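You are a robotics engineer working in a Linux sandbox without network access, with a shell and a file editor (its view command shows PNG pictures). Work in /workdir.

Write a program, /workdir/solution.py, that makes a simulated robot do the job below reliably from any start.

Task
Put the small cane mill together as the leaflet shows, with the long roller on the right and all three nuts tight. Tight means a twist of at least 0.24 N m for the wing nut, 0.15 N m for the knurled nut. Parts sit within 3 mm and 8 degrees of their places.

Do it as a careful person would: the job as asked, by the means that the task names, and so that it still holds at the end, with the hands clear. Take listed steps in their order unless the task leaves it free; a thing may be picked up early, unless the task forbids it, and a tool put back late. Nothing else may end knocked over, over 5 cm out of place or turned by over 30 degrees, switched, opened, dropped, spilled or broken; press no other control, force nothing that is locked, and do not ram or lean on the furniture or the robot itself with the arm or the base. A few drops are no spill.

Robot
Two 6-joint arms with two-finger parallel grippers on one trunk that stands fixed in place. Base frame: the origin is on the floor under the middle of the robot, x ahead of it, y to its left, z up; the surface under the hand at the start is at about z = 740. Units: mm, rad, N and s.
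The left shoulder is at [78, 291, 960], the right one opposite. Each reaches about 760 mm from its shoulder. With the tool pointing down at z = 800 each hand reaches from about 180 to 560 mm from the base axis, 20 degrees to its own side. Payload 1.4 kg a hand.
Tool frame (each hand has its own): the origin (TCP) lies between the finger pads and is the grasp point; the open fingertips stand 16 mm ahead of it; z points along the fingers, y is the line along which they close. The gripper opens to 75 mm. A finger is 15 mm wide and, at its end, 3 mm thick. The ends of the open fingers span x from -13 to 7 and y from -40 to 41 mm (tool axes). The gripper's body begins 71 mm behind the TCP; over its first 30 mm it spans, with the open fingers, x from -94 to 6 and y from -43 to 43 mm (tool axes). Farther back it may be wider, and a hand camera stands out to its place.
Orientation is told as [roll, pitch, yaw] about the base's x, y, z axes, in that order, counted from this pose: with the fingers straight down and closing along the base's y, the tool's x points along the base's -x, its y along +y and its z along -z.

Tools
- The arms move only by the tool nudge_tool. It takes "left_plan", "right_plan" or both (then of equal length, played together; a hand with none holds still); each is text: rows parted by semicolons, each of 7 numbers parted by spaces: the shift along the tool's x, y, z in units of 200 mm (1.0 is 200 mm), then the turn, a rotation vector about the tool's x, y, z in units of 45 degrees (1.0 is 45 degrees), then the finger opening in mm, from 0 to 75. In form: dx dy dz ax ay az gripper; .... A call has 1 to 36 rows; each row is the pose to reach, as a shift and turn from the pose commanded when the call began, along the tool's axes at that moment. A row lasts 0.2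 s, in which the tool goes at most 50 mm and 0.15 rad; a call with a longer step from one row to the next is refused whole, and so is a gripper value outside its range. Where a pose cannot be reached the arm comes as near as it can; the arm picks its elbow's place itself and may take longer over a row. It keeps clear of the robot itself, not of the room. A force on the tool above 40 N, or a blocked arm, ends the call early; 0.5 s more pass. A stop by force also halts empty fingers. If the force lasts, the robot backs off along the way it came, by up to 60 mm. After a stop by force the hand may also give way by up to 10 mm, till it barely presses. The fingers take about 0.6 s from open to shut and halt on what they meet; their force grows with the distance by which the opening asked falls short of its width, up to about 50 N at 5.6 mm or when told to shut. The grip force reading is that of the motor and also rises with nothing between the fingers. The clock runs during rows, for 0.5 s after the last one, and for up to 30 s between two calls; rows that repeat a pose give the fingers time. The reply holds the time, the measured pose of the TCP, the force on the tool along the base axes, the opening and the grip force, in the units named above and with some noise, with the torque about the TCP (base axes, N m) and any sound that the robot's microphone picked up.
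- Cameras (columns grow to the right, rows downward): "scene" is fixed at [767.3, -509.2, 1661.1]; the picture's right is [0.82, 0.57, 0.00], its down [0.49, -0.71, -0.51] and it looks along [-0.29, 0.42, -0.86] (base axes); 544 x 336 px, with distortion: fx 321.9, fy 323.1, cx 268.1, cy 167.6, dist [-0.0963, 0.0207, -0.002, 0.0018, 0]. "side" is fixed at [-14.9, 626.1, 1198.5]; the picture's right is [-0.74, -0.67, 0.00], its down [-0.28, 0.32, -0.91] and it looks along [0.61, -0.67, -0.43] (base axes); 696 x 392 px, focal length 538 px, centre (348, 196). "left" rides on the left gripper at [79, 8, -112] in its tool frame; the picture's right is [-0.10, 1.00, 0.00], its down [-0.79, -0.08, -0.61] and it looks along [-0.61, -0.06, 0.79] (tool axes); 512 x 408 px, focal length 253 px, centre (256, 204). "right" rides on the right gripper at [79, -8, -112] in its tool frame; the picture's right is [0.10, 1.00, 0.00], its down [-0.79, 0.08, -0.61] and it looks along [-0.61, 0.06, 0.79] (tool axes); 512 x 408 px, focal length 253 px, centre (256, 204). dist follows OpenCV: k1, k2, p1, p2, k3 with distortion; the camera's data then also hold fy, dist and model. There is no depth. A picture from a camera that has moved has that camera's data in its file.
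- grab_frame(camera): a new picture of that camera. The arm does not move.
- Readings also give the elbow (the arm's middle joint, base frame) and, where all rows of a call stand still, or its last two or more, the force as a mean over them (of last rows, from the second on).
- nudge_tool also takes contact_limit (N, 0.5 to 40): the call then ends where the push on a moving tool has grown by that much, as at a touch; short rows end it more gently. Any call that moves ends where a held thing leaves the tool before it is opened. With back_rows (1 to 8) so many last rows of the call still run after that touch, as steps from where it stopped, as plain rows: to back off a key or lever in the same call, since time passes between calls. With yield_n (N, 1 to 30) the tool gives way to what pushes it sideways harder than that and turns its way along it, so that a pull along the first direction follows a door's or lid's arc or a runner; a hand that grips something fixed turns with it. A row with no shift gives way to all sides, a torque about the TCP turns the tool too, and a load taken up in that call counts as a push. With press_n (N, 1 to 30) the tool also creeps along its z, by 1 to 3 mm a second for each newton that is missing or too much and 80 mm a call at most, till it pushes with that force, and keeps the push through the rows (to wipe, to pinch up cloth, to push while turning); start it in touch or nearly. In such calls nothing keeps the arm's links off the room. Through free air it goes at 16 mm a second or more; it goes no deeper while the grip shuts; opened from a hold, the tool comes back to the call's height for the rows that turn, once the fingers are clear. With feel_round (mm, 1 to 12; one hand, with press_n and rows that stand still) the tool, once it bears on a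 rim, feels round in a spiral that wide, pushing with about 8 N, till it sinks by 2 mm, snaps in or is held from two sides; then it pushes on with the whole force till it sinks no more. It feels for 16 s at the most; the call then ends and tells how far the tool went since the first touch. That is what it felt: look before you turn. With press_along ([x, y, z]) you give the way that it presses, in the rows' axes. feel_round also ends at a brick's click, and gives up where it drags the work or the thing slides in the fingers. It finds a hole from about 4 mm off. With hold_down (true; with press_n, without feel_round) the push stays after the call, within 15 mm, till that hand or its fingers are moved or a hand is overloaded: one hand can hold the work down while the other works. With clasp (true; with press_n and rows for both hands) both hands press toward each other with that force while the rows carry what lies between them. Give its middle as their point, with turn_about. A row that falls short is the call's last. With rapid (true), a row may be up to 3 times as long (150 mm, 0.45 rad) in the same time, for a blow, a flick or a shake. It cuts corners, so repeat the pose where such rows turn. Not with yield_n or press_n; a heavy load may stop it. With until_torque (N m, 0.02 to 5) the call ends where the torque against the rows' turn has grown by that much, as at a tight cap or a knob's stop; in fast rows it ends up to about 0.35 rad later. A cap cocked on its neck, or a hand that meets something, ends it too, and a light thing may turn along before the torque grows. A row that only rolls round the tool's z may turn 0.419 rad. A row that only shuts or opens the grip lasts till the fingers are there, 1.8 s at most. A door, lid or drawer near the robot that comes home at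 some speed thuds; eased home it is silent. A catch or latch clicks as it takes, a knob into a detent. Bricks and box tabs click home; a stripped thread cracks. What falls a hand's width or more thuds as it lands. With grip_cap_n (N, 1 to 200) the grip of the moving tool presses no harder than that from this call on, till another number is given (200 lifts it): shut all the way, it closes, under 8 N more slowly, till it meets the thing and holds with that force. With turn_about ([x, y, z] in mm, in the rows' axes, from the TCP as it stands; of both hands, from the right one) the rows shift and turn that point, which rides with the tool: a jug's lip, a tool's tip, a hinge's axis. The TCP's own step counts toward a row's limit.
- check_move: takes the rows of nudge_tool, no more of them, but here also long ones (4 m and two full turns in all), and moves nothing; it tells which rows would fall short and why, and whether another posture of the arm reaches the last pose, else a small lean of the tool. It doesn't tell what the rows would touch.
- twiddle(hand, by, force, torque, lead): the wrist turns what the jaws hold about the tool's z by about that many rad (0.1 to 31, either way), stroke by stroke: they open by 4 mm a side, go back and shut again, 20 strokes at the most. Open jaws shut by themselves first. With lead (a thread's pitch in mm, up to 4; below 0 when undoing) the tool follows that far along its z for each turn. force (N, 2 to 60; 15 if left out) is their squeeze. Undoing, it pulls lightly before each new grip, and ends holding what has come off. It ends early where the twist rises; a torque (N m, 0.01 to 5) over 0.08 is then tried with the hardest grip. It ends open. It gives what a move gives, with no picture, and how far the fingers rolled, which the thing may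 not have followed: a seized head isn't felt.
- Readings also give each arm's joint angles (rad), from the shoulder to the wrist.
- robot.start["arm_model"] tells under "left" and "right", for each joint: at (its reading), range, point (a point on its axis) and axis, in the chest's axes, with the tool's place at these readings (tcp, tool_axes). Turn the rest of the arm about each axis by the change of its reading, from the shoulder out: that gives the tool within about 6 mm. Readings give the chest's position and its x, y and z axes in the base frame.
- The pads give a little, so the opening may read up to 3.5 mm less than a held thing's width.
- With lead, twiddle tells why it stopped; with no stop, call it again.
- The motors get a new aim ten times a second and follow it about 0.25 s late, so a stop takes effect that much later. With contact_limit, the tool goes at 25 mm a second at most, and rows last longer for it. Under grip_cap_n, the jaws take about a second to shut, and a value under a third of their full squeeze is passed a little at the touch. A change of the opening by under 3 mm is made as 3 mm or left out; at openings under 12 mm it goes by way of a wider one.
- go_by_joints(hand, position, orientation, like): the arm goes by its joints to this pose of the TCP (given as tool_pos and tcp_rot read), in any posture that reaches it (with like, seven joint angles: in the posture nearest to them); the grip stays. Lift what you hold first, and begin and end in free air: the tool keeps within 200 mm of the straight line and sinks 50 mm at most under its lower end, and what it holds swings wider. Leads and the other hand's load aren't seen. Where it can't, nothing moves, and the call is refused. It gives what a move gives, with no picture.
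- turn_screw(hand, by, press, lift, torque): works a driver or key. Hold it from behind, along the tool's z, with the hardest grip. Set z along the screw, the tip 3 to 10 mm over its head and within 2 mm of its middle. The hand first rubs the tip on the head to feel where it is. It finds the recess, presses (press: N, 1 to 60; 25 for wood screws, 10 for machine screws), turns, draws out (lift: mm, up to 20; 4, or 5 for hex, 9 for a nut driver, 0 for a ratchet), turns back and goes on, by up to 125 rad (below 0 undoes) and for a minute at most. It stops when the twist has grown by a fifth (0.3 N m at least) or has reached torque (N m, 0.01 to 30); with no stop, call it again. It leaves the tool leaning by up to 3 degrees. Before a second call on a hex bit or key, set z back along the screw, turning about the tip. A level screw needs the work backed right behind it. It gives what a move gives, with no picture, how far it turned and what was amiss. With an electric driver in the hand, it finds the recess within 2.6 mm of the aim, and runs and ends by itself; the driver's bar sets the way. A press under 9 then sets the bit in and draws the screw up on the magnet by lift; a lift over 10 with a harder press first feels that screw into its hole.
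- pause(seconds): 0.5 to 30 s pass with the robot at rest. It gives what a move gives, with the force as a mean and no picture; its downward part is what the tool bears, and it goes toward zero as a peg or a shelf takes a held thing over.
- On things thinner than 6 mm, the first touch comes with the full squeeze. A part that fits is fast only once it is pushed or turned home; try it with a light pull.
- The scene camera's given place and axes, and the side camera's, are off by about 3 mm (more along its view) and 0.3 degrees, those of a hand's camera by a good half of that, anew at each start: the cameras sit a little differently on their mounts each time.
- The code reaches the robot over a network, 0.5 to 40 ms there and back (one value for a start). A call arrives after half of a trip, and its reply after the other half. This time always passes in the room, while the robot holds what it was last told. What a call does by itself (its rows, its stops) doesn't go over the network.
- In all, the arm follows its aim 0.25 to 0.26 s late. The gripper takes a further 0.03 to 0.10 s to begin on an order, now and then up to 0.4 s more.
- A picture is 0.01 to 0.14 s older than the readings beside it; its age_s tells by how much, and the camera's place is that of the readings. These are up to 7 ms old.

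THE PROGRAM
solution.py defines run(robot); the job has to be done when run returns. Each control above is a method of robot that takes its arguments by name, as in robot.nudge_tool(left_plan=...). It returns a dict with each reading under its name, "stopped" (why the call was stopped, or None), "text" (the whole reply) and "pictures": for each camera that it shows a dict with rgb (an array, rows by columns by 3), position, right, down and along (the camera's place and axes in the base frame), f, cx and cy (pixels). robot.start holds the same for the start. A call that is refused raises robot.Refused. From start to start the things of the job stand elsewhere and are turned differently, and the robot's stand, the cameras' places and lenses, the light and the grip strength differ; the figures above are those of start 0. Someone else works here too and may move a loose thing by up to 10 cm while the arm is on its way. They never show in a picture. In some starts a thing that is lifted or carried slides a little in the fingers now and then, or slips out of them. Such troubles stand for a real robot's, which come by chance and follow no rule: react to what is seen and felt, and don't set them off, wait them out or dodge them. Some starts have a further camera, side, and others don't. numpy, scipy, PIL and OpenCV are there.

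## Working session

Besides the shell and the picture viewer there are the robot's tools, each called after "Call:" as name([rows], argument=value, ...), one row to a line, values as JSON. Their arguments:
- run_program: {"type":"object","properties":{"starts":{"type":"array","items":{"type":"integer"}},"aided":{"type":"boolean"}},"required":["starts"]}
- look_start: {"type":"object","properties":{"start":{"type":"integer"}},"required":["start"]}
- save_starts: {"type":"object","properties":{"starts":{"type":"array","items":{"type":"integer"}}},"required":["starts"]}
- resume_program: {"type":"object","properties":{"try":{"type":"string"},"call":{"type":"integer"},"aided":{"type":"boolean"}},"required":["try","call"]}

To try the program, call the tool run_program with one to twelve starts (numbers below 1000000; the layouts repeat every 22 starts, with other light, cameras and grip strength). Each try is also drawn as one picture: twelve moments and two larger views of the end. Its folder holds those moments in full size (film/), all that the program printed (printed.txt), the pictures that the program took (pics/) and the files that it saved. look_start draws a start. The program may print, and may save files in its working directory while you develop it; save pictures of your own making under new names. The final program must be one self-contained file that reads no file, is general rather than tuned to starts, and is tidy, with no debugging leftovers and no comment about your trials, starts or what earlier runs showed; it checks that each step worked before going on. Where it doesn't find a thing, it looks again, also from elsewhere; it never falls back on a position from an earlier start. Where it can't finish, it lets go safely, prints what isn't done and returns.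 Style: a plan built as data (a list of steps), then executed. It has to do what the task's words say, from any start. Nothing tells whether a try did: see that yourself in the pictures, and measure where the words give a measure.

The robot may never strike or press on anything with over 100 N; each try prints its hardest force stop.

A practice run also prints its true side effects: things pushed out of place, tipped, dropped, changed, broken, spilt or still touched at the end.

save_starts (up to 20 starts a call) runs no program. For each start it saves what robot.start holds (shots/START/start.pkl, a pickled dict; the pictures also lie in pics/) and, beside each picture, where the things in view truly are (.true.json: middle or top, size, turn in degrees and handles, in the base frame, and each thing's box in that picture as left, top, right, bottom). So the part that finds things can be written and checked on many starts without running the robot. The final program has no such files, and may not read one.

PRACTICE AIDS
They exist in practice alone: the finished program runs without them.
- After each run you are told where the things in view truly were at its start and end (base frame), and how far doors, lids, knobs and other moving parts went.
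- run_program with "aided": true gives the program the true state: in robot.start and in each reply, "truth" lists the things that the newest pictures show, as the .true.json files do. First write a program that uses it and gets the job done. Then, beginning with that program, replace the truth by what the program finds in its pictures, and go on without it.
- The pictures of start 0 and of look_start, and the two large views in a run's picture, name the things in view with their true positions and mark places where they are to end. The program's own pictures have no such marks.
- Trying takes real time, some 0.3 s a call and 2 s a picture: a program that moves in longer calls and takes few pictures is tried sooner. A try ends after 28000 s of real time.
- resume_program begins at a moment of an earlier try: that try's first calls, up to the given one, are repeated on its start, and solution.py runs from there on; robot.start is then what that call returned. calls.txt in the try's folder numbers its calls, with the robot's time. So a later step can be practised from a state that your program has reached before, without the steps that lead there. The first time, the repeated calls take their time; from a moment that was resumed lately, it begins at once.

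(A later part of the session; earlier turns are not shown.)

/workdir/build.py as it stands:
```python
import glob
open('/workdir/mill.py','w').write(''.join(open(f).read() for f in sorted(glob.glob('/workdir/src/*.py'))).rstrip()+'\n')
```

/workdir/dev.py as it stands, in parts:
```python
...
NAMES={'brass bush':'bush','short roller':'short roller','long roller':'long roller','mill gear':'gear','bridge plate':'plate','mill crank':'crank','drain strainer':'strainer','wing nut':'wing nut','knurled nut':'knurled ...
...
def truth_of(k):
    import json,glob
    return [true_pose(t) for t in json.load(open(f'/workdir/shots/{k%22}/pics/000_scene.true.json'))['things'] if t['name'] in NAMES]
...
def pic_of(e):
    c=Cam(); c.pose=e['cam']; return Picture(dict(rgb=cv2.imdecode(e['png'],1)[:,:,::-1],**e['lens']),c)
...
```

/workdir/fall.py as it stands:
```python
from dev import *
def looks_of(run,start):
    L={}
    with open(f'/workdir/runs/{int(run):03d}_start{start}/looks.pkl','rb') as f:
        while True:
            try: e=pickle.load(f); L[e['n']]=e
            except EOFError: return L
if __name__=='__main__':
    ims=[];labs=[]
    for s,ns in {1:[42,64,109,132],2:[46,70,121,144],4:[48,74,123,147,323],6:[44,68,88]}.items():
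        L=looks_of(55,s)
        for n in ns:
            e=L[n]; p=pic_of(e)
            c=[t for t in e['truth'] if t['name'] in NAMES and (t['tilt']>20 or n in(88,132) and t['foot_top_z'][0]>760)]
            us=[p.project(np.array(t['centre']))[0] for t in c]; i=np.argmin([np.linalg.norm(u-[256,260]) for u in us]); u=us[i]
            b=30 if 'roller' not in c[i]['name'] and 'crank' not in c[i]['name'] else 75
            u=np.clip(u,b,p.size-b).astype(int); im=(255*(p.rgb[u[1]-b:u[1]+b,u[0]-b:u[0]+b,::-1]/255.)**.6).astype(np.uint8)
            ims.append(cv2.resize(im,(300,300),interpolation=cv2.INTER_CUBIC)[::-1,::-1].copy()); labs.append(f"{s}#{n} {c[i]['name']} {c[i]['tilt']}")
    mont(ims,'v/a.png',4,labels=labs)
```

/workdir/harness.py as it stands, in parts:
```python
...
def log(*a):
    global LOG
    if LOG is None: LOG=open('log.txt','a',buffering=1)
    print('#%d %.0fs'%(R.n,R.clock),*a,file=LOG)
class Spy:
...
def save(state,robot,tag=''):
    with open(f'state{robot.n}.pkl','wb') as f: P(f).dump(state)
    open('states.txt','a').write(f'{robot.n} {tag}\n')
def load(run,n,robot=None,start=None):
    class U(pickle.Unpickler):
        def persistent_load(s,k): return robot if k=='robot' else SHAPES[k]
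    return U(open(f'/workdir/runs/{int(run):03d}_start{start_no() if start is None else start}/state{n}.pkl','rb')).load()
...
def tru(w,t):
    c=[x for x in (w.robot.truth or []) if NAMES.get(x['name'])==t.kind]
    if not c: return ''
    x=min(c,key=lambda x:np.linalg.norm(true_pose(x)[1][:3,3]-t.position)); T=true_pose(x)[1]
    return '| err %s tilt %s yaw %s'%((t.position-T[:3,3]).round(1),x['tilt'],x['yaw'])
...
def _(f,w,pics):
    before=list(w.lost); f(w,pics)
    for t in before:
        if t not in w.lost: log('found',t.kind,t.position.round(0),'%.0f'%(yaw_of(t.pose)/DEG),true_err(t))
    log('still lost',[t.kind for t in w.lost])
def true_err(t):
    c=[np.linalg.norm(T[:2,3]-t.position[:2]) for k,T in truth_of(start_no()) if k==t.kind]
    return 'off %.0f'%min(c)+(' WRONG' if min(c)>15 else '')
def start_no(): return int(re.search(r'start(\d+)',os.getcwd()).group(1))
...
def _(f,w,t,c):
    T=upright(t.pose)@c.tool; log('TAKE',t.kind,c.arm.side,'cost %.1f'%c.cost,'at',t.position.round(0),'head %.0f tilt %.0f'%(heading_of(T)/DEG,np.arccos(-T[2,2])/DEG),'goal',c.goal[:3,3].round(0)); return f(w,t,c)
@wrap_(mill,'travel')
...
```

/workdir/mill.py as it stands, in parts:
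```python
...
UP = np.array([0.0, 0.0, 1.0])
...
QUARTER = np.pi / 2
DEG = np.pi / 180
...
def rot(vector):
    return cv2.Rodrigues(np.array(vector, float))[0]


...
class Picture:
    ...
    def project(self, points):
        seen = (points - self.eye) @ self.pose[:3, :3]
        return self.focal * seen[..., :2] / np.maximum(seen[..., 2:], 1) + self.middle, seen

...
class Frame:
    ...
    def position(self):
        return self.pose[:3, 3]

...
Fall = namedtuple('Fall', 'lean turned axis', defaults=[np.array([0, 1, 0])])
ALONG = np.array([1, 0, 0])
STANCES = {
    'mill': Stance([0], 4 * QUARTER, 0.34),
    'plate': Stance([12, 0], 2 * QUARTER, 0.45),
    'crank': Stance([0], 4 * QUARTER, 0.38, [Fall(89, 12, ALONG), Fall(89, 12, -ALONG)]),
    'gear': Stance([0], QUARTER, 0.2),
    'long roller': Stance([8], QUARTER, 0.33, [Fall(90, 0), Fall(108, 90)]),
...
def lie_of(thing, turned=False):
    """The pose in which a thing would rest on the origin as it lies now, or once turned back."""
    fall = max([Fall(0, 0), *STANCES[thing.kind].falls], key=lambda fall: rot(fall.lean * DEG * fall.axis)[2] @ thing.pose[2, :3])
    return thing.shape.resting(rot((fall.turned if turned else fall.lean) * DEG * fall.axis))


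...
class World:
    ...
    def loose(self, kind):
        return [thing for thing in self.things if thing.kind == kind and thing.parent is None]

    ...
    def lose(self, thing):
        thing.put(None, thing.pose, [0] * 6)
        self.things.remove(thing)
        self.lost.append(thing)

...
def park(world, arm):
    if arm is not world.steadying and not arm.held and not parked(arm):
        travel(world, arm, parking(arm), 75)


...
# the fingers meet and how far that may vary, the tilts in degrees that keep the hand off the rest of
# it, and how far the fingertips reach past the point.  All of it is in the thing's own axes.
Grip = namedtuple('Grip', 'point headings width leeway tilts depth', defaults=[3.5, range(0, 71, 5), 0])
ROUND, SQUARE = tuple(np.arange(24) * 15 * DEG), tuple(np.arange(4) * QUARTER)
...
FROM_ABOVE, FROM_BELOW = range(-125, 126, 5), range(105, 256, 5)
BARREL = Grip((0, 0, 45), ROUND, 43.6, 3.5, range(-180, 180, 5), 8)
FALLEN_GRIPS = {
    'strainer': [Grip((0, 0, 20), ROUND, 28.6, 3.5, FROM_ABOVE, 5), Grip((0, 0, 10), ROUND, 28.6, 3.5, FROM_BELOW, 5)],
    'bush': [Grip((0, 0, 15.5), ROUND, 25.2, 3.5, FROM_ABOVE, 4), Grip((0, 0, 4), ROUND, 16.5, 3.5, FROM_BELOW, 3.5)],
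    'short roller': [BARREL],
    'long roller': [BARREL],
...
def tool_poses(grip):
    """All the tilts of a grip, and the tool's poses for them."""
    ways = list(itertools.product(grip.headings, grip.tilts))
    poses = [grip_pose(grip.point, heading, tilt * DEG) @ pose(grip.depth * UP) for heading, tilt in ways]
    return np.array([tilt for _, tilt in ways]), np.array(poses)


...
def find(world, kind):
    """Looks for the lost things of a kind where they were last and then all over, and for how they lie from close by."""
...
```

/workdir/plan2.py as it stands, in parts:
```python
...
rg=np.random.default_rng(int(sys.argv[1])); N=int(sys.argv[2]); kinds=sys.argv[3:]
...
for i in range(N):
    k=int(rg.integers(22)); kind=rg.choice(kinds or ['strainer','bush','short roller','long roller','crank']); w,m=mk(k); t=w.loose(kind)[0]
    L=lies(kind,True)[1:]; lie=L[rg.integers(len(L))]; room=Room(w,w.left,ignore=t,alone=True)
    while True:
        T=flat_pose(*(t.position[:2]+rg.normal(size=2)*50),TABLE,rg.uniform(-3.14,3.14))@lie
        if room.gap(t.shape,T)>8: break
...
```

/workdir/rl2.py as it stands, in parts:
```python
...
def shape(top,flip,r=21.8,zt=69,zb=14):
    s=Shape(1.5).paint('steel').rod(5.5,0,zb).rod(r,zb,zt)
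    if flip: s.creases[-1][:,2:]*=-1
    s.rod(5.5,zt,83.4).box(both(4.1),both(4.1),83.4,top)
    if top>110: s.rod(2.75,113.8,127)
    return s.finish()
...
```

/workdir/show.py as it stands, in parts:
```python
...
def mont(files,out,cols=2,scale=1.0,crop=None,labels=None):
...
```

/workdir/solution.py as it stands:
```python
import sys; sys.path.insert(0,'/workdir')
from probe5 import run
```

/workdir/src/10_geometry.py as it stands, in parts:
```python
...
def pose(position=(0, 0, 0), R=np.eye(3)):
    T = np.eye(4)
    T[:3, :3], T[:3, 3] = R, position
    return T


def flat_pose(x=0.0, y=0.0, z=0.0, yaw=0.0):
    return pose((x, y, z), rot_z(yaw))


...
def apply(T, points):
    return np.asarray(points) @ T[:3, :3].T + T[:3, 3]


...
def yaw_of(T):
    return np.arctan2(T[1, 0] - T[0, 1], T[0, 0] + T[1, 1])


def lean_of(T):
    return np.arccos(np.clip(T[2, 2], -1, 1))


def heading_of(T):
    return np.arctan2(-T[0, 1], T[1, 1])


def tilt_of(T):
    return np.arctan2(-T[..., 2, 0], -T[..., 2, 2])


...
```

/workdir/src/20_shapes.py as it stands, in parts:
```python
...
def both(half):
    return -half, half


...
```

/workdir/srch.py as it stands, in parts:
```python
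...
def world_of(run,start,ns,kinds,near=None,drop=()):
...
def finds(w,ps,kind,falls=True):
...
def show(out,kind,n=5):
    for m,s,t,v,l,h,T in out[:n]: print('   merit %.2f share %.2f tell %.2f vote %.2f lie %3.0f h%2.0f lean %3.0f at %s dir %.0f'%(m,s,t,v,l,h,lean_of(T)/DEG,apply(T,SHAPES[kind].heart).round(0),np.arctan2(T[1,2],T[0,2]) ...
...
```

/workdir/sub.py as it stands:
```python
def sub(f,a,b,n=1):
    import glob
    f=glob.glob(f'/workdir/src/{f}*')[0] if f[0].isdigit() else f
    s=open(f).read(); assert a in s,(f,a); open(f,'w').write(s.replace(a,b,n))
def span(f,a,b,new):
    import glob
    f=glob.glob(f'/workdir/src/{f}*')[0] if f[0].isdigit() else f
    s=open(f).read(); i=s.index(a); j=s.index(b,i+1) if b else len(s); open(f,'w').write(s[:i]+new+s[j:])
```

```bash
cd /workdir && python3 - <<'EOF'
from sub import *
sub('60','''    fall = max([Fall(0, 0), *STANCES[thing.kind].falls], key=lambda fall: rot(fall.lean * DEG * fall.axis)[2] @ thing.pose[2, :3])
''','''    fall = min([Fall(0, 0), *STANCES[thing.kind].falls],
               key=lambda fall: (abs(fall.lean * DEG - lean_of(thing.pose)), -np.cross(UP, fall.axis) @ thing.pose[2, :3]))
''')
sub('plan2.py','(t.position[:2]+rg.normal(size=2)*50)','(t.position[:2]+rg.uniform(0,.6)*(m.position-t.position)[:2]+rg.normal(size=2)*40)')
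EOF
python3 build.py; python3 - <<'EOF'
import sys; sys.path.insert(0,'/workdir')
from plan1 import *
for s in(1,-1):
    R=rot(s*89*DEG*ALONG); print(R[2], np.cross(UP,s*ALONG))
for k in range(22): print(k,[ (T[:2,3].round(0).tolist(),round(yaw_of(T)/DEG)) for n,T in truth_of(k) if n=='block'],end='; ')
EOF
(timeout 550 python3 plan2.py 1 24 'short roller' 'long roller' > v/p1.txt 2>&1 &) ; timeout 540 python3 plan2.py 2 14 bush strainer 'wing nut' 'knurled nut' crank; sleep 30; cat v/p1.txt
```

```text
[0.   1.   0.02] [0. 1. 0.]
[ 0.   -1.    0.02] [ 0. -1.  0.]
0 [([646.0, 214.0], -104)]; 1 [([621.0, 151.0], -82)]; 2 [([644.0, 157.0], -87)]; 3 []; 4 []; 5 [([634.0, 138.0], -77)]; 6 []; 7 [([638.0, 169.0], -75)]; 8 [([647.0, 120.0], -56)]; 9 [([639.0, 99.0], -68)]; 10 []; 11 []; 12 [([655.0, 173.0], -83)]; 13 [([643.0, 149.0], -89)]; 14 [([627.0, 179.0], -81)]; 15 []; 16 []; 17 [([651.0, 203.0], -108)]; 18 [([631.0, 163.0], -78)]; 19 [([644.0, 101.0], -89)]; 20 []; 21 [([647.0, 135.0], -88)]; 18 strainer 90 [406. 115.] 7s l3 h-98 t50>h-0 t-25 L15 @340,300 | l1 h15 t30>h-45 t30 L0
6 crank 89 [ 520. -344.] 7s r4 h62 t49>h-30 t-28 L12 @340,-240 | r0 h-90 t20>h120 t20 L0 @390,-120 | r0 h90 t35>h45 t35 L0
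4 knurled nut 90 [ 467. -184.] 7s r4 h67 t40>h-30 t-25 L25 @340,-420 | r0 h-30 t35>h30 t35 L0
7 strainer 180 [433.  27.] 19s l3 h-37 t50>h-0 t-25 L105 @340,300 | l0 h-0 t20>h-90 t20 L90 @390,300 | l3 h90 t-25>h0 t50 L15 @390,300 | l1 h-0 t30>h-45 t30 L0
11 crank 89 [ 555. -214.] 18s r12 h-52 t1>h0 t1 L89 @340,-420 | r3 h-0 t-24>h60 t53 L12 @340,60 | l0 h45 t20>h-135 t20 L0 @390,60 | r1 h-30 t45>h45 t45 L0
3 bush 68 [538. 109.] 2s l3 h-90 t48>h15 t-20 L0 @340,360 | l1 h30 t40>h-31 t40 L0
0 bush 90 [380.  38.] 8s l4 h-7 t50>h-60 t-28 L12 @340,180 | l1 h-30 t40>h-28 t40 L0
7 wing nut 109 [354. -90.] 1s r3 h42 t44>h-60 t-30 L35 @340,-420 | r0 h30 t25>h15 t25 L0
17 wing nut 109 [ 401. -190.] 1s r4 h69 t39>h90 t-35 L35 @340,-180 | r0 h-0 t25>h14 t25 L0
16 strainer 90 [557. 271.] 8s l4 h21 t40>h60 t-35 L15 @340,360 | l1 h15 t25>h-44 t25 L0
13 knurled nut 90 [ 413. -278.] 7s r4 h-48 t30>h30 t-35 L25 @340,-360 | r0 h-30 t35>h30 t35 L0
4 strainer 180 [505. 292.] 19s l3 h1 t50>h-0 t-25 L105 @340,300 | l0 h-0 t25>h30 t25 L90 @390,360 | l3 h30 t50>h-0 t-25 L15 @340,300 | l1 h15 t30>h-45 t30 L0
2 strainer 90 [547. 239.] 7s l4 h-63 t45>h60 t-30 L15 @340,420 | l1 h30 t30>h-45 t30 L0
13 knurled nut 90 [ 452. -278.] 8s r3 h38 t-15>h0 t50 L25 @440,-300 | r0 h-0 t35>h30 t35 L0
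10 long roller 108 [584. 111.] 8s l1 h-28 t27>h-0 t45 L90 @390,300 | XXXX
20 short roller 90 [569. 123.] 5s XXXX
18 short roller 90 [637.  21.] 7s XXXX
9 short roller 90 [541. 132.] 1s l2 h50 t20>h-60 t20 L90 @390,420 | l4 h120 t-30>h-38 t60 L0 @626,132 | l1 h-38 t40>h-29 t40 L0
4 long roller 108 [700.  96.] 13s XXXX
19 short roller 90 [635. 259.] 1s l2 h-71 t25>h-90 t25 L90 @390,360 | l4 h90 t-35>h-14 t55 L0 @643,137 | l1 h1 t45>h-50 t45 L0
1 short roller 90 [696. 200.] 2s l6 h-19 t40>h60 t40 L90 @390,360 | l4 h60 t-30>h-67 t60 L0 @616,187 | l1 h23 t40>h-30 t40 L0
2 long roller 90 [677.  37.] 2s l5 h-25 t50>h60 t50 L90 @390,300 | l5 h60 t-35>h3 t55 L0 @646,121 | l1 h3 t45>h-45 t45 L0
20 short roller 90 [673. 276.] 5s XXXX
5 long roller 90 [672.  29.] 6s XXXX
20 long roller 108 [621.  80.] 8s l2 h-64 t43>h-30 t25 L90 @340,120 | XXXX
6 short roller 90 [558.  18.] 7s XXXX
14 long roller 108 [683.  53.] 13s XXXX
7 long roller 90 [657.  21.] 8s XXXX
21 short roller 90 [679.  17.] 8s XXXX
18 long roller 108 [657.  -3.] 14s XXXX
9 short roller 90 [738. 109.] 7s XXXX
19 long roller 90 [726.  31.] 5s XXXX
5 short roller 90 [626.  -6.] 7s XXXX
21 long roller 108 [689.   3.] 14s XXXX
0 short roller 90 [607.  68.] 4s l16 h-80 t45>h-60 t45 L90 @390,420 | l4 h120 t-30>h-14 t60 L0 @655,249 | l1 h-14 t40>h-28 t40 L0
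```

```bash
cd /workdir && python3 - <<'EOF'
from sub import *
sub('75','''# it, and how far the fingertips reach past the point.  All of it is in the thing's own axes.
Grip = namedtuple('Grip', 'point headings width leeway tilts depth', defaults=[3.5, range(0, 71, 5), 0])''','''# it, how far the fingertips reach past the point, and the tool's roll.  All is in the thing's own axes.
Grip = namedtuple('Grip', 'point headings width leeway tilts depth roll', defaults=[3.5, range(0, 71, 5), 0, 0])''')
sub('75','''BARREL = Grip((0, 0, 45), ROUND, 43.6, 3.5, range(-180, 180, 5), 8)
''','''BARREL = [Grip((0, 0, 45), ROUND, 43.6, 3.5, range(-180, 180, 5), 8),
          Grip((0, 0, 41.6), tuple(np.arange(72) * 5 * DEG), 55.3, 3.5, both(90), -9, QUARTER)]
''')
sub('75','[BARREL]','BARREL',2)
sub('75','@ pose(grip.depth * UP) for','@ flat_pose(z=grip.depth, yaw=grip.roll) for')
sub('plan2.py','k=int(rg.integers(22))','k=int(rg.choice([0,1,2,5,7,8,9,12,13,14,17,18,19,21]))')
sub('harness.py',"log('found',t.kind,t.position.round(0),'%.0f'%(yaw_of(t.pose)/DEG),true_err(t))","log('found',t.kind,apply(t.pose,t.shape.heart).round(0),'yaw %.0f lean %.0f dir %.0f'%(yaw_of(t.pose)/DEG,lean_of(t.pose)/DEG,np.arctan2(t.pose[1,2],t.pose[0,2])/DEG),true_err(t),tru(w,t))")
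sub('harness.py',"'head %.0f tilt %.0f'%(heading_of(T)/DEG,np.arccos(-T[2,2])/DEG),'goal',c.goal[:3,3].round(0))","'head %.0f tilt %.0f'%(heading_of(T)/DEG,tilt_of(T)/DEG),'goal',c.goal[:3,3].round(0),'lean %.0f>%.0f'%(lean_of(t.pose)/DEG,lean_of(c.goal)/DEG),'tilt %.0f'%(tilt_of(c.goal@c.tool)/DEG),'width',c.grip.width)")
EOF
python3 build.py
cat > probe6.py <<'EOF'
from harness import *
import harness
CALL={1:339,2:351,4:345,6:367}
def run(robot):
    n=CALL[start_no()]; robot=harness.R=Spy(robot,n); w,k=load(55,n,robot); w.robot=robot; w.tried=[]
    for kind in ['short roller','long roller','crank','strainer','bush','knurled nut','wing nut']:
        for t in w.loose(kind)[:1 if kind=='wing nut' else 2]: w.lose(t)
        log('=====',kind); n=robot.n
        try: find(w,kind)
        except Trouble as e: print(e)
        print(kind,n,robot.n,[(apply(t.pose,t.shape.heart).round(0).tolist(),round(lean_of(t.pose)/DEG)) for t in w.loose(kind)],[(x['centre'],x['tilt']) for x in robot.truth if NAMES.get(x['name'])==kind])
    for a in w.arms: park(w,a)
    save((w,1),robot,'found')
EOF
printf "import sys; sys.path.insert(0,'/workdir')\nfrom probe6 import run\n" > solution.py; timeout 300 python3 plan2.py 1 24 'short roller' 'long roller'
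```

```text
9 long roller 108 [659. -75.] 21s r11 h91 t29>h30 t50 L90 @340,-120 | XXXX
21 short roller 90 [718.  70.] 8s XXXX
12 short roller 90 [622.  61.] 3s l11 h-10 t35>h90 t35 L90 @390,300 | l4 h-90 t-30>h-23 t60 L0 @651,209 | l1 h-23 t40>h-29 t40 L0
5 long roller 90 [727.  19.] 7s XXXX
21 short roller 90 [653.  23.] 8s XXXX
13 long roller 90 [626. -10.] 3s l14 h-75 t55>h-30 t20 L90 @340,360 | l5 h60 t-35>h1 t55 L0 @644,113 | l2 h-59 t55>h-45 t55 L0
21 short roller 90 [602. 234.] 1s l4 h7 t25>h-60 t25 L90 @340,180 | l4 h-60 t-30>h-43 t60 L0 @646,171 | l1 h-28 t40>h-29 t40 L0
8 long roller 108 [693.  24.] 15s XXXX
21 long roller 108 [619. -38.] 17s l16 h-44 t45>h-30 t25 L90 @340,120 | l0 h60 t20>h-90 t20 L90 @340,120 | l5 h-90 t-35>h2 t55 L0 @648,99 | l6 h-73 t65>h-44 t65 L0
21 long roller 90 [641.   5.] 4s r17 h81 t45>h60 t45 L90 @340,60 | l5 h-120 t-35>h2 t55 L0 @648,99 | l1 h-13 t45>h-44 t45 L0
9 short roller 90 [526. 123.] 1s l0 h-90 t25>h30 t25 L90 @390,420 | l5 h-60 t-25>h-38 t65 L0 @626,132 | l1 h-38 t40>h-29 t40 L0
13 long roller 108 [667.  39.] 9s l5 h-33 t47>h-0 t47 L108 @390,360 | l0 h-0 t12>h-0 t30 L90 @540,360 | l0 h-0 t20>h-30 t20 L90 @340,420 | l5 h-30 t-35>h1 t55 L0 @644,113 | l1 h1 t45>h-45 t45 L0
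8 short roller 90 [647.  10.] 9s XXXX
18 long roller 90 [623.  37.] 3s l6 h-22 t35>h-30 t35 L90 @340,360 | l7 h-30 t-35>h12 t55 L0 @638,128 | l2 h-63 t55>h-45 t55 L0
13 short roller 90 [691.  15.] 5s l20 h-39 t50>h-60 t50 L90 @390,420 | l4 h120 t-30>h-44 t60 L0 @642,185 | l1 h-29 t40>h-30 t40 L0
17 short roller 90 [662.  35.] 2s l6 h-55 t45>h-60 t45 L90 @390,360 | l4 h-60 t-30>h-48 t60 L0 @662,237 | l3 h27 t45>h-31 t45 L0
19 short roller 90 [730.  61.] 8s XXXX
17 short roller 90 [553. 171.] 0s l0 h-37 t30>h-0 t25 L90 @390,240 | l4 h90 t-30>h-48 t60 L0 @662,237 | l2 h-48 t50>h-31 t50 L0
12 long roller 90 [686.  34.] 11s XXXX
21 long roller 90 [664.   9.] 9s XXXX
5 long roller 108 [677.  29.] 19s l14 h-25 t52>h-60 t52 L108 @340,-60 | l0 h-60 t12>h0 t30 L90 @340,300 | l10 h0 t-30>h-2 t60 L0 @642,103 | l2 h13 t50>h-45 t50 L0
2 short roller 90 [677.  27.] 11s XXXX
5 long roller 108 [698.  42.] 17s l14 h-27 t50>h-0 t25 L90 @390,300 | l7 h90 t-35>h-2 t55 L0 @642,103 | l2 h-62 t55>h-45 t55 L0
0 long roller 90 [617.  69.] 2s l1 h-59 t40>h-30 t25 L90 @340,60 | l8 h60 t-30>h-29 t60 L0 @637,179 | l1 h-14 t45>h-43 t45 L0
```

Call:
resume_program(try="055_start2", call=351, aided=true)

```text
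start 2: the program ran to its end; ended at 702 s after 101 calls; force stops 0; side effects: none; picture: runs/056_start2/film.png
truly, at the start (base frame, mm): brass bush middle [446.0, 17.0, 750.0], turned -67.0 degrees; short roller middle [642.0, 193.0, 799.0], turned -87.0 degrees; mill gear middle [627.0, -189.0, 749.0], turned -100.0 degrees; brass bush middle [547.0, 159.0, 750.0], turned -82.0 degrees; long roller middle [646.0, 121.0, 811.0], turned -87.0 degrees; mill gear middle [615.0, -278.0, 749.0], turned -91.0 degrees; bridge plate middle [471.0, 197.0, 757.0], turned -97.0 degrees; mill crank middle [533.0, -265.0, 770.0], turned -85.0 degrees; drain strainer middle [560.0, 289.0, 755.0], turned -106.0 degrees; wing nut middle [445.0, -175.0, 750.0], turned -55.0 degrees; wing nut middle [394.0, -233.0, 750.0], turned 7.0 degrees; knurled nut middle [567.0, -366.0, 747.0], turned -97.0 degrees; bridge rest middle [471.0, 197.0, 746.0], turned -97.0 degrees; drilled block middle [644.0, 157.0, 751.0], turned -87.0 degrees
truly, at the end (base frame, mm): 
short roller 351 363 [([697.0, 201.0, 761.0], 94)] []
long roller 363 375 [([495.0, 149.0, 762.0], 89)] []
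crank 375 389 [([435.0, -222.0, 751.0], 89)] []
strainer 389 403 [([647.0, 335.0, 756.0], 179)] []
bush 403 424 [([456.0, 32.0, 754.0], 69), ([587.0, 121.0, 745.0], 178)] []
knurled nut 424 438 [([570.0, -371.0, 747.0], 0)] []
wing nut 438 450 [([445.0, -175.0, 745.0], 0), ([441.0, -176.0, 745.0], 0)] []
```

```bash
cd /workdir && grep -v "travel\|ease" runs/056_start2/log.txt | cut -c1-170 | head -90; cat runs/055_start2/printed.txt | cut -c1-200
```

```text
#351 0s ===== short roller
#354 510s shoot left fing 0.90 fing 0.97 mill 0.61 bloc 0.71 stra 0.02 bush 0.10 bush 0.20 long 0.03 gear 0.13
#354 510s found short roller [494. 149. 762.] yaw 103 lean 90 dir 103 off 162 WRONG 
#354 510s still lost []
#357 517s shoot left fing 0.93 fing 0.91 mill 0.51 plat 0.84 rest 0.44 bloc 0.73 bush 0.13 long 0.06 gear 0.09 gear 0.11
#360 522s shoot left fing 0.74 fing 0.95 mill 0.64 plat 0.89 rest 0.36 bloc 0.63 stra 0.04 bush 0.12 bush 0.22 long 0.02 gear 0.13 cran 0.04
#363 527s shoot left fing 0.93 fing 0.98 mill 0.65 plat 0.79 rest 0.34 bloc 0.70 stra 0.08 bush 0.07 bush 0.13 long 0.06
#363 527s found short roller [697. 201. 761.] yaw 4 lean 94 dir 4 off 14 
#363 527s still lost []
#363 527s ===== long roller
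#366 534s shoot left fing 0.94 fing 0.98 mill 0.66 plat 0.83 rest 0.40 bloc 0.70 stra 0.03 bush 0.13 bush 0.15 gear 0.13 gear 0.12 shor 0.67
#366 534s found long roller [495. 149. 761.] yaw 99 lean 90 dir 104 off 141 WRONG 
#366 534s still lost []
#369 542s shoot left fing 0.92 fing 0.95 mill 0.48 plat 0.84 rest 0.45 bloc 0.81 bush 0.11 bush 0.12 gear 0.06 gear 0.14 shor 0.63
#372 547s shoot left fing 0.75 fing 0.95 mill 0.63 plat 0.90 rest 0.38 bloc 0.68 stra 0.04 bush 0.14 bush 0.15 gear 0.14 cran 0.04
#375 552s shoot left fing 0.92 fing 0.98 mill 0.69 plat 0.81 rest 0.38 bloc 0.74 stra 0.07 bush 0.08 bush 0.15 shor 0.60
#375 552s found long roller [495. 149. 762.] yaw 101 lean 89 dir 104 off 142 WRONG 
#375 552s still lost []
#375 552s ===== crank
#380 565s shoot right fing 0.97 fing 0.86 mill 0.66 bloc 0.75 bush 0.12 bush 0.14 gear 0.13 gear 0.14 knur 0.57 shor 0.39
#380 565s found crank [ 434. -221.  751.] yaw -4 lean 90 dir 87 off 155 WRONG 
#380 565s still lost []
#383 570s shoot right fing 0.98 fing 0.90 mill 0.64 gear 0.27 gear 0.12 knur 0.52
#386 575s shoot right fing 0.91 fing 0.58 mill 0.64 plat 0.72 bloc 0.82 stra 0.09 bush 0.08 gear 0.20 gear 0.16 knur 0.54 long 0.60
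#389 580s shoot right fing 0.72 fing 0.89 mill 0.43 plat 0.58 rest 0.33 bloc 0.69 stra 0.06 gear 0.34 gear 0.11 knur 0.20 shor 0.24 long 0.42
#389 580s found crank [ 435. -222.  751.] yaw -4 lean 89 dir 87 off 155 WRONG 
#389 580s still lost []
#389 580s ===== strainer
#394 589s shoot left fing 0.93 fing 0.97 mill 0.54 bloc 0.82 bush 0.11 shor 0.58 long 0.54
#394 589s found strainer [647. 335. 757.] yaw 25 lean 178 dir 12 off 98 WRONG 
#394 589s still lost []
#397 594s shoot left fing 0.92 fing 0.96 mill 0.51 plat 0.78 rest 0.56 bloc 0.81 bush 0.15 bush 0.08 gear 0.19 gear 0.15 shor 0.60 long 0.30
#400 598s shoot left fing 0.95 fing 0.98 bloc 0.84 bush 0.12 shor 0.57
#403 602s shoot left fing 0.97 fing 0.98 bloc 0.79 shor 0.65
#403 602s found strainer [647. 335. 756.] yaw 49 lean 179 dir 25 off 98 WRONG 
#403 602s still lost []
#403 602s ===== bush
#406 609s shoot left fing 0.84 fing 0.96 mill 0.66 plat 0.90 rest 0.48 bloc 0.73 gear 0.11 shor 0.73 long 0.41 cran 0.70
#406 609s found bush [456.  32. 754.] yaw 33 lean 68 dir 32 off 7 
#406 609s found bush [581. 121. 753.] yaw 178 lean 88 dir 178 off 62 WRONG 
#406 609s still lost []
#409 615s shoot left fing 0.96 fing 0.71 mill 0.62 plat 0.91 rest 0.35 bloc 0.81 gear 0.12 long 0.67 cran 0.50 bush 0.26
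#412 620s shoot left fing 0.73 fing 0.82 mill 0.69 plat 0.87 rest 0.45 bloc 0.82 gear 0.15 shor 0.58 long 0.42 cran 0.69 bush 0.24
#415 625s shoot left fing 0.78 fing 0.87 mill 0.64 plat 0.74 rest 0.48 bloc 0.75 gear 0.13 gear 0.13 shor 0.64 long 0.42 cran 0.84 bush 0.16
#415 625s found bush [456.  32. 754.] yaw 29 lean 69 dir 29 off 8 
#415 625s still lost []
#418 633s shoot left fing 0.78 fing 0.96 mill 0.52 plat 0.86 rest 0.64 bloc 0.82 gear 0.21 gear 0.12 knur 0.39 shor 0.62 long 0.31 bush 0.70
#421 638s shoot left fing 0.94 fing 0.88 mill 0.61 plat 0.88 bloc 0.80 gear 0.16 gear 0.14 shor 0.63 long 0.57 stra 0.54 bush 0.69
#424 645s shoot left fing 0.95 fing 0.98 mill 0.68 plat 0.72 rest 0.34 bloc 0.79 shor 0.58 long 0.51 bush 0.79
#424 645s found bush [587. 121. 745.] yaw -132 lean 178 dir -66 off 55 WRONG 
#424 645s still lost []
#424 645s ===== knurled nut
#429 656s shoot right fing 0.97 fing 0.85 mill 0.64 gear 0.23 gear 0.13 cran 0.69
#429 656s found knurled nut [ 570. -368.  747.] yaw -1 lean 0 dir 0 off 4 
#429 656s still lost []
#432 661s shoot right fing 0.98 fing 0.97 gear 0.50 gear 0.48
#435 666s shoot right fing 0.98 fing 0.82 mill 0.51 gear 0.29 gear 0.12 cran 0.63
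#438 670s shoot right fing 0.84 fing 0.67 mill 0.46 plat 0.53 rest 0.35 gear 0.37 gear 0.14 shor 0.36 cran 0.69
#438 670s found knurled nut [ 570. -371.  747.] yaw -1 lean 0 dir 0 off 6 
#438 670s still lost []
#438 670s ===== wing nut
#441 676s shoot right fing 0.88 fing 0.58 mill 0.68 plat 0.60 rest 0.35 wing 0.16 gear 0.18 gear 0.13 long 0.47 cran 0.56 bush 0.36 knur 0.61
#441 676s found wing nut [ 369. -253.  749.] yaw 156 lean 107 dir 67 off 37 WRONG 
#441 676s still lost []
#444 684s shoot right fing 0.98 fing 0.90 mill 0.64 wing 0.25 gear 0.17 gear 0.15 cran 0.72 knur 0.57
#447 689s shoot right fing 0.94 fing 0.81 mill 0.55 plat 0.69 bloc 0.85 wing 0.19 gear 0.32 gear 0.13 long 0.63 cran 0.58 stra 0.67 bush 0.40
#450 694s shoot right fing 0.63 fing 0.89 mill 0.46 plat 0.50 rest 0.31 bloc 0.70 wing 0.25 gear 0.40 gear 0.13 shor 0.37 long 0.42 cran 0.73 bush 0.26 knur 0.59
#450 694s found wing nut [ 441. -176.  745.] yaw 126 lean 0 dir 0 off 4 
#450 694s still lost []
0 ok #22 26s; 
real 32 s, waited 23, cpu 7
strainer h182 ('d122', 't180', [0, 30], 46)
bush h103 ('d31', 't68', [-5, 28], 70)
bush h136 ('d62', 't180', [0, 20], 96)
short roller h169 ('d87', 't96', [-8, 55], 121)
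long roller h57 ('d129', 't109', [-22, 73], 144)
plate T the fingers do not get to the plate
wing nut h104 ('d35', 't0', [0, 21], 188)
wing nut h182 ('d12', 't0', [0, 21], 212)
gear h159 ('d17', 't0', [0, 19], 237)
gear h137 ('d13', 't0', [0, 19], 260)
crank h100 ('d144', 't0', [0, 60], 308)
knurled nut h88 ('d11', 't0', [0, 14], 329)
```

Call:
resume_program(try="055_start4", call=345, aided=true)

```text
start 4: the program ran to its end; ended at 705 s after 114 calls; force stops 0; side effects: none; picture: runs/057_start4/film.png
truly, at the start (base frame, mm): brass bush middle [427.0, -4.0, 750.0], turned -93.0 degrees; short roller middle [628.0, 160.0, 799.0], turned -60.0 degrees; mill gear middle [707.0, -191.0, 749.0], turned -82.0 degrees; brass bush middle [520.0, 128.0, 750.0], turned -102.0 degrees; long roller middle [664.0, 97.0, 811.0], turned -60.0 degrees; mill gear middle [624.0, -318.0, 749.0], turned -90.0 degrees; bridge plate middle [401.0, 178.0, 757.0], turned -115.0 degrees; mill crank middle [530.0, -259.0, 770.0], turned -91.0 degrees; drain strainer middle [544.0, 234.0, 755.0], turned -95.0 degrees; wing nut middle [472.0, -211.0, 750.0], turned -9.0 degrees; wing nut middle [413.0, -324.0, 750.0], turned 16.0 degrees; knurled nut middle [434.0, -380.0, 747.0], turned -122.0 degrees; bridge rest middle [401.0, 178.0, 746.0], turned -115.0 degrees
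truly, at the end (base frame, mm): brass bush middle [437.0, 16.0, 752.0], turned -71.0 degrees; short roller middle [570.0, 214.0, 764.0], turned -171.0 degrees; mill gear middle [685.0, -167.0, 749.0], turned -86.0 degrees; brass bush middle [585.0, 143.0, 750.0], turned -20.0 degrees; long roller middle [596.0, 17.0, 776.0], turned 179.0 degrees; mill gear middle [625.0, -323.0, 749.0], turned -83.0 degrees; bridge plate middle [394.0, 164.0, 757.0], turned -114.0 degrees; mill crank middle [463.0, -370.0, 751.0], turned -20.0 degrees; drain strainer middle [590.0, 276.0, 755.0], turned 0.0 degrees; wing nut middle [470.0, -213.0, 750.0], turned -11.0 degrees; wing nut middle [473.0, -287.0, 750.0], turned -63.0 degrees; knurled nut middle [458.0, -362.0, 747.0], turned -118.0 degrees; bridge rest middle [400.0, 175.0, 746.0], turned -116.0 degrees
short roller 345 357 [([574.0, 205.0, 762.0], 84)] [([570.0, 214.0, 764.0], 95)]
long roller 357 382 [([615.0, 12.0, 768.0], 111)] [([596.0, 17.0, 776.0], 72)]
crank 382 396 [([479.0, -350.0, 751.0], 89)] [([463.0, -370.0, 751.0], 89)]
strainer 396 410 [([589.0, 275.0, 756.0], 178)] [([590.0, 276.0, 755.0], 180)]
bush 410 431 [([436.0, 18.0, 753.0], 68), ([576.0, 38.0, 754.0], 69)] [([437.0, 16.0, 752.0], 68), ([585.0, 143.0, 750.0], 180)]
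knurled nut 431 445 [([457.0, -363.0, 747.0], 0)] [([458.0, -362.0, 747.0], 0)]
wing nut 445 457 [([470.0, -213.0, 745.0], 0), ([473.0, -288.0, 745.0], 0)] [([470.0, -213.0, 750.0], 0), ([473.0, -287.0, 750.0], 0)]
```

```bash
cd /workdir; grep -v "travel\|ease" runs/057_start4/log.txt | grep "found\|====\|lost" | grep -v "lost \[\]" | cut -c1-150; cat > vf.py <<'EOF'
from srch import *
# vf.py RUN START x y z b n...
run,s=int(sys.argv[1]),int(sys.argv[2]); P=np.array([float(a) for a in sys.argv[3:6]]); b=int(sys.argv[6]); L=looks_of(run,s); ims=[]
for n in map(int,sys.argv[7:]):
    e=L[n]; p=pic_of(e); u=np.clip(p.project(P)[0],b,p.size-b).astype(int)
    im=(255*(p.rgb[u[1]-b:u[1]+b,u[0]-b:u[0]+b,::-1]/255.)**.6).astype(np.uint8); ims.append(cv2.resize(im,(400,400),interpolation=cv2.INTER_CUBIC)[::-1,::-1].copy())
mont(ims,'v/a.png',3,labels=sys.argv[7:])
EOF
python3 vf.py 57 4 590 70 760 130 422 425 428 431 376 379
```

```text
#345 0s ===== short roller
#348 494s found short roller [575. 206. 762.] yaw 126 lean 92 dir 127 off 31 WRONG | err [ 29.9 -41.3  30.3] tilt 95 yaw -171.0
#348 494s still lost ['crank']
#357 510s found short roller [574. 205. 762.] yaw -56 lean 84 dir -56 off 111 WRONG | err [-19.1  25.2  25.2] tilt 95 yaw -171.0
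#357 510s still lost ['crank']
#357 510s ===== long roller
#360 517s found crank [ 475. -352.  750.] yaw -20 lean 89 dir -110 off 164 WRONG | err [ 5.7 25.  11.4] tilt 89 yaw -20.0
#360 517s found long roller [614.  13. 762.] yaw 180 lean 89 dir 180 off 85 WRONG | err [60.1 -4.2 24.6] tilt 72 yaw 179.0
#371 540s found crank [ 479. -350.  751.] yaw -20 lean 89 dir -110 off 160 WRONG | err [ 8.9 26.9 12.9] tilt 89 yaw -20.0
#382 558s found long roller [615.  12. 768.] yaw -9 lean 111 dir -9 off 117 WRONG | err [-19.2   1.2  46.7] tilt 72 yaw 179.0
#382 558s ===== crank
#387 572s found crank [ 479. -350.  751.] yaw -20 lean 91 dir -109 off 161 WRONG | err [ 8.8 26.3 13.1] tilt 89 yaw -20.0
#396 586s found crank [ 479. -350.  751.] yaw -20 lean 89 dir -110 off 160 WRONG | err [ 8.9 27.1 12.4] tilt 89 yaw -20.0
#396 586s ===== strainer
#401 594s found strainer [588. 273. 756.] yaw 67 lean 178 dir 34 off 59 WRONG | err [-2.3 -2.8 29.9] tilt 180 yaw 0.0
#410 610s found strainer [589. 275. 756.] yaw -0 lean 178 dir -0 off 60 WRONG | err [-1.5 -1.2 29.5] tilt 180 yaw 0.0
#410 610s ===== bush
#413 618s found bush [436.  19. 753.] yaw 67 lean 69 dir 68 off 11 | err [ -6.6 -10.   14.8] tilt 68 yaw -71.0
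#413 618s found bush [583. 141. 745.] yaw -7 lean 178 dir -3 off 64 WRONG | err [-2.7 -2.4 20.1] tilt 180 yaw -20.0
#422 633s found bush [436.  19. 753.] yaw 69 lean 69 dir 69 off 11 | err [-5.8 -9.9 14.7] tilt 68 yaw -71.0
#431 650s found bush [576.  38. 754.] yaw -3 lean 69 dir -3 off 99 WRONG | err [ -23.3 -104.6    8.2] tilt 180 yaw -20.0
#431 650s ===== knurled nut
#436 660s found knurled nut [ 455. -365.  747.] yaw -1 lean 0 dir 0 off 26 WRONG | err [-2.6 -3.4  0. ] tilt 0 yaw -118.0
#445 675s found knurled nut [ 457. -363.  747.] yaw -1 lean 0 dir 0 off 28 WRONG | err [-1.2 -0.9 -0. ] tilt 0 yaw -118.0
#445 675s ===== wing nut
#448 680s found wing nut [ 471. -289.  745.] yaw 116 lean 0 dir 0 off 68 WRONG | err [-1.7 -1.6  0. ] tilt 0 yaw -63.0
#457 697s found wing nut [ 473. -288.  745.] yaw 117 lean 0 dir 0 off 70 WRONG | err [-0.5 -0.9 -0. ] tilt 0 yaw -63.0
```

View /workdir/v/a.png

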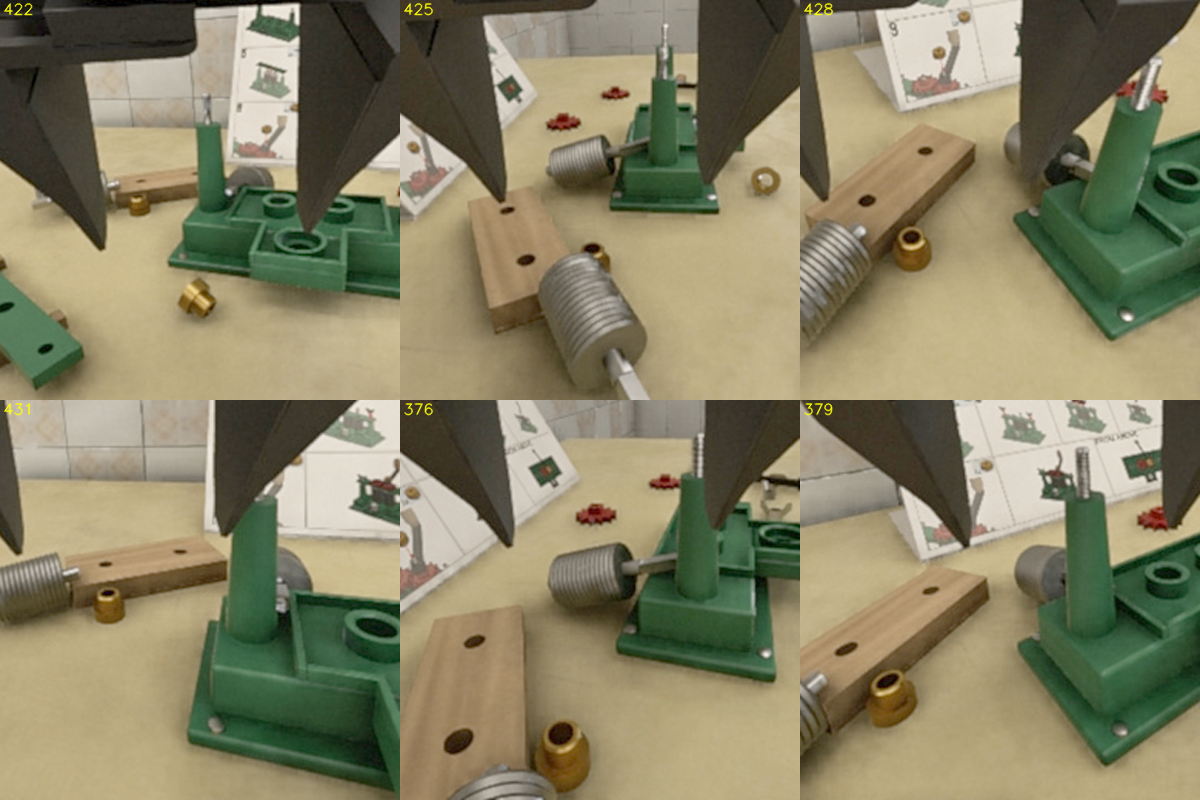

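```bash
cd /workdir && cat > srch2.py <<'EOF'
from srch import *
# run,start,looks,kind,true lean,true dir
C=[(57,4,[351,354,357],'short roller',95,127),(57,4,[376,379,382],'long roller',72,180),(57,4,[404,407,410],'strainer',180,0),(57,4,[416,419,422],'bush',68,69),(57,4,[425,428,431],'bush',180,0),(57,4,[439,442,445],'knurled nut',0,0),(57,4,[451,454,457],'wing nut',0,0),
(56,2,[357,360,363],'short roller',96,4),(56,2,[369,372,375],'long roller',90,104),(56,2,[397,400,403],'strainer',180,0),(56,2,[409,412,415],'bush',68,30),(56,2,[418,421,424],'bush',180,0),(56,2,[432,435,438],'knurled nut',0,0),(56,2,[444,447,450],'wing nut',0,0)]
if __name__=='__main__':
  for r,s,ns,k,t,d in C:
    if sys.argv[1:] and k not in sys.argv[1:]: continue
    w,ps,es=world_of(r,s,ns,[]); t0=time.time(); o=finds(w,ps,k)
    print(r,s,ns,k,t,d,'%.1fs'%(time.time()-t0)); show(o,k,4)
EOF
python3 srch2.py
```

```text
57 4 [351, 354, 357] short roller 95 127 2.0s
   merit 0.87 share 0.41 tell 0.10 vote 0.82 lie  90 h22 lean  87 at [575. 205. 762.] dir -54
   merit 0.83 share 0.40 tell 0.33 vote 0.53 lie  90 h22 lean  90 at [615.  20. 762.] dir 156
   merit 0.47 share 0.21 tell 0.32 vote 0.19 lie  90 h22 lean  90 at [649. -47. 762.] dir -70
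   merit 0.34 share 0.15 tell 0.17 vote 0.21 lie   0 h 8 lean   0 at [614.  34. 790.] dir 96
57 4 [376, 379, 382] long roller 72 180 5.5s
   merit 1.01 share 0.54 tell 0.17 vote 0.77 lie 108 h42 lean 111 at [615.  12. 768.] dir -9
   merit 0.95 share 0.42 tell 0.33 vote 0.73 lie  90 h22 lean  84 at [621.   7. 763.] dir -157
   merit 0.64 share 0.29 tell 0.24 vote 0.46 lie  90 h22 lean  90 at [571. 182. 763.] dir -58
   merit 0.62 share 0.22 tell 0.33 vote 0.47 lie  90 h22 lean  92 at [485. -35. 763.] dir 64
57 4 [404, 407, 410] strainer 180 0 3.6s
   merit 1.15 share 0.59 tell 0.59 vote 0.54 lie 180 h30 lean 176 at [590. 275. 756.] dir -17
   merit 1.07 share 0.54 tell 0.54 vote 0.53 lie   0 h 0 lean   0 at [590. 275. 753.] dir 0
   merit 0.98 share 0.54 tell 0.53 vote 0.35 lie 180 h30 lean 179 at [472. -23. 756.] dir -103
   merit 0.92 share 0.51 tell 0.50 vote 0.31 lie   0 h 0 lean   0 at [472. -23. 754.] dir -0
57 4 [416, 419, 422] bush 68 69 2.6s
   merit 1.17 share 0.57 tell 0.39 vote 0.82 lie  68 h 8 lean  69 at [436.  19. 753.] dir 69
   merit 0.86 share 0.33 tell 0.30 vote 0.76 lie  90 h13 lean  89 at [433.  14. 753.] dir -120
   merit 0.76 share 0.26 tell 0.33 vote 0.68 lie 180 h20 lean 179 at [433.  17. 745.] dir -5
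   merit 0.69 share 0.26 tell 0.15 vote 0.72 lie   0 h 0 lean   0 at [432.  18. 755.] dir -0
57 4 [425, 428, 431] bush 180 0 2.5s
   merit 0.89 share 0.50 tell 0.33 vote 0.46 lie 180 h20 lean 178 at [583. 140. 745.] dir -27
   merit 0.69 share 0.39 tell 0.24 vote 0.37 lie  68 h 8 lean  65 at [577. 142. 753.] dir 163
   merit 0.64 share 0.33 tell 0.26 vote 0.35 lie  90 h13 lean  86 at [577. 143. 753.] dir 160
   merit 0.63 share 0.29 tell 0.41 vote 0.27 lie   0 h 0 lean   0 at [579. 141. 755.] dir 1
57 4 [439, 442, 445] knurled nut 0 0 0.9s
   merit 1.21 share 0.57 tell 0.48 vote 0.80 lie   0 h 0 lean   0 at [ 457. -363.  747.] dir -1
   merit 0.89 share 0.32 tell 0.33 vote 0.80 lie  90 h13 lean  95 at [ 456. -363.  753.] dir -41
   merit 0.57 share 0.28 tell 0.29 vote 0.30 lie  90 h13 lean  89 at [ 468. -350.  753.] dir 70
57 4 [451, 454, 457] wing nut 0 0 4.0s
   merit 1.20 share 0.53 tell 0.52 vote 0.82 lie   0 h 0 lean   0 at [ 473. -288.  745.] dir 117
   merit 0.91 share 0.41 tell 0.43 vote 0.56 lie 109 h11 lean 106 at [ 450. -337.  749.] dir -105
   merit 0.82 share 0.37 tell 0.37 vote 0.53 lie 109 h11 lean 110 at [627. -18. 749.] dir 107
   merit 0.74 share 0.24 tell 0.25 vote 0.73 lie 109 h11 lean 109 at [466. -74. 749.] dir 17
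56 2 [357, 360, 363] short roller 96 4 3.7s
   merit 1.18 share 0.66 tell 0.31 vote 0.73 lie  90 h22 lean  94 at [696. 201. 761.] dir 4
   merit 0.89 share 0.49 tell 0.09 vote 0.72 lie  90 h22 lean  90 at [495. 149. 761.] dir -77
   merit 0.76 share 0.37 tell 0.33 vote 0.43 lie  90 h22 lean  86 at [476. -44. 762.] dir -89
   merit 0.48 share 0.20 tell 0.27 vote 0.29 lie   0 h 8 lean   0 at [737.  70. 790.] dir 143
56 2 [369, 372, 375] long roller 90 104 6.4s
   merit 1.04 share 0.47 tell 0.40 vote 0.74 lie  90 h22 lean  89 at [495. 149. 762.] dir 104
   merit 0.81 share 0.31 tell 0.31 vote 0.69 lie 108 h42 lean 104 at [490. 149. 770.] dir 97
   merit 0.76 share 0.36 tell 0.34 vote 0.46 lie  90 h22 lean  86 at [475. -45. 762.] dir -91
   merit 0.63 share 0.27 tell 0.30 vote 0.43 lie 108 h42 lean 107 at [477. 625. 771.] dir 101
56 2 [397, 400, 403] strainer 180 0 3.2s
   merit 1.17 share 0.56 tell 0.56 vote 0.67 lie   0 h 0 lean   0 at [649. 335. 754.] dir 0
   merit 1.16 share 0.57 tell 0.56 vote 0.63 lie 180 h30 lean 179 at [647. 335. 756.] dir 49
   merit 0.99 share 0.52 tell 0.52 vote 0.42 lie  90 h14 lean  88 at [500. 173. 754.] dir 164
   merit 0.92 share 0.36 tell 0.37 vote 0.75 lie  90 h14 lean  91 at [649. 335. 755.] dir 4
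56 2 [409, 412, 415] bush 68 30 1.3s
   merit 1.16 share 0.58 tell 0.47 vote 0.69 lie  68 h 8 lean  70 at [456.  32. 754.] dir 30
   merit 0.89 share 0.37 tell 0.36 vote 0.69 lie  90 h13 lean  87 at [455.  31. 753.] dir 24
   merit 0.72 share 0.27 tell 0.33 vote 0.57 lie 180 h20 lean 180 at [452.  31. 744.] dir -7
   merit 0.69 share 0.32 tell 0.17 vote 0.57 lie   0 h 0 lean   0 at [452.  32. 755.] dir -0
56 2 [418, 421, 424] bush 180 0 2.4s
   merit 1.07 share 0.58 tell 0.33 vote 0.64 lie 180 h20 lean 178 at [587. 121. 745.] dir -140
   merit 0.83 share 0.58 tell 0.33 vote 0.18 lie  68 h 8 lean  68 at [510. 154. 754.] dir -168
   merit 0.81 share 0.38 tell 0.24 vote 0.61 lie  68 h 8 lean  67 at [581. 124. 754.] dir 170
   merit 0.78 share 0.46 tell 0.41 vote 0.22 lie  90 h13 lean  91 at [513. 162. 753.] dir 41
56 2 [432, 435, 438] knurled nut 0 0 0.5s
   merit 1.24 share 0.58 tell 0.48 vote 0.84 lie   0 h 0 lean   0 at [ 570. -371.  747.] dir -0
   merit 0.75 share 0.27 tell 0.25 vote 0.72 lie  90 h13 lean  89 at [ 564. -359.  752.] dir -72
56 2 [444, 447, 450] wing nut 0 0 4.3s
   merit 1.25 share 0.60 tell 0.62 vote 0.68 lie   0 h 0 lean   0 at [ 441. -176.  745.] dir 126
   merit 1.00 share 0.39 tell 0.40 vote 0.83 lie 109 h11 lean 106 at [ 369. -254.  749.] dir 65
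   merit 0.94 share 0.46 tell 0.45 vote 0.52 lie 109 h11 lean 109 at [ 725. -191.  748.] dir -20
   merit 0.85 share 0.32 tell 0.35 vote 0.71 lie 109 h11 lean 110 at [ 439. -177.  749.] dir 33
```

Call:
resume_program(try="055_start1", call=339, aided=true)

```text
start 1: the program ran to its end; ended at 794 s after 178 calls; force stops 0; side effects: none; picture: runs/058_start1/film.png
truly, at the start (base frame, mm): brass bush middle [515.0, 104.0, 750.0], turned -84.0 degrees; short roller middle [616.0, 187.0, 799.0], turned -82.0 degrees; mill gear middle [625.0, -230.0, 749.0], turned -62.0 degrees; brass bush middle [522.0, 198.0, 750.0], turned -92.0 degrees; long roller middle [626.0, 115.0, 811.0], turned -82.0 degrees; mill gear middle [626.0, -347.0, 749.0], turned -69.0 degrees; bridge plate middle [408.0, 129.0, 757.0], turned -124.0 degrees; mill crank middle [538.0, -299.0, 770.0], turned -100.0 degrees; drain strainer middle [535.0, 256.0, 755.0], turned -68.0 degrees; wing nut middle [407.0, -122.0, 750.0], turned 4.0 degrees; wing nut middle [342.0, -199.0, 750.0], turned 8.0 degrees; knurled nut middle [371.0, -319.0, 747.0], turned -88.0 degrees; bridge rest middle [408.0, 129.0, 746.0], turned -124.0 degrees; drilled block middle [621.0, 151.0, 751.0], turned -82.0 degrees
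truly, at the end (base frame, mm): 
the short roller is nowhere to be seen
short roller 339 428 [] []
long roller 428 451 [([530.0, 163.0, 763.0], 91)] []
crank 451 463 [([421.0, -246.0, 745.0], 0)] []
strainer 463 477 [([698.0, 236.0, 754.0], 91)] []
bush 477 489 [([468.0, 178.0, 753.0], 72), ([603.0, 75.0, 753.0], 90)] []
knurled nut 489 503 [([374.0, -319.0, 747.0], 0)] []
wing nut 503 515 [([407.0, -122.0, 745.0], 0), ([381.0, -184.0, 745.0], 0)] []
```

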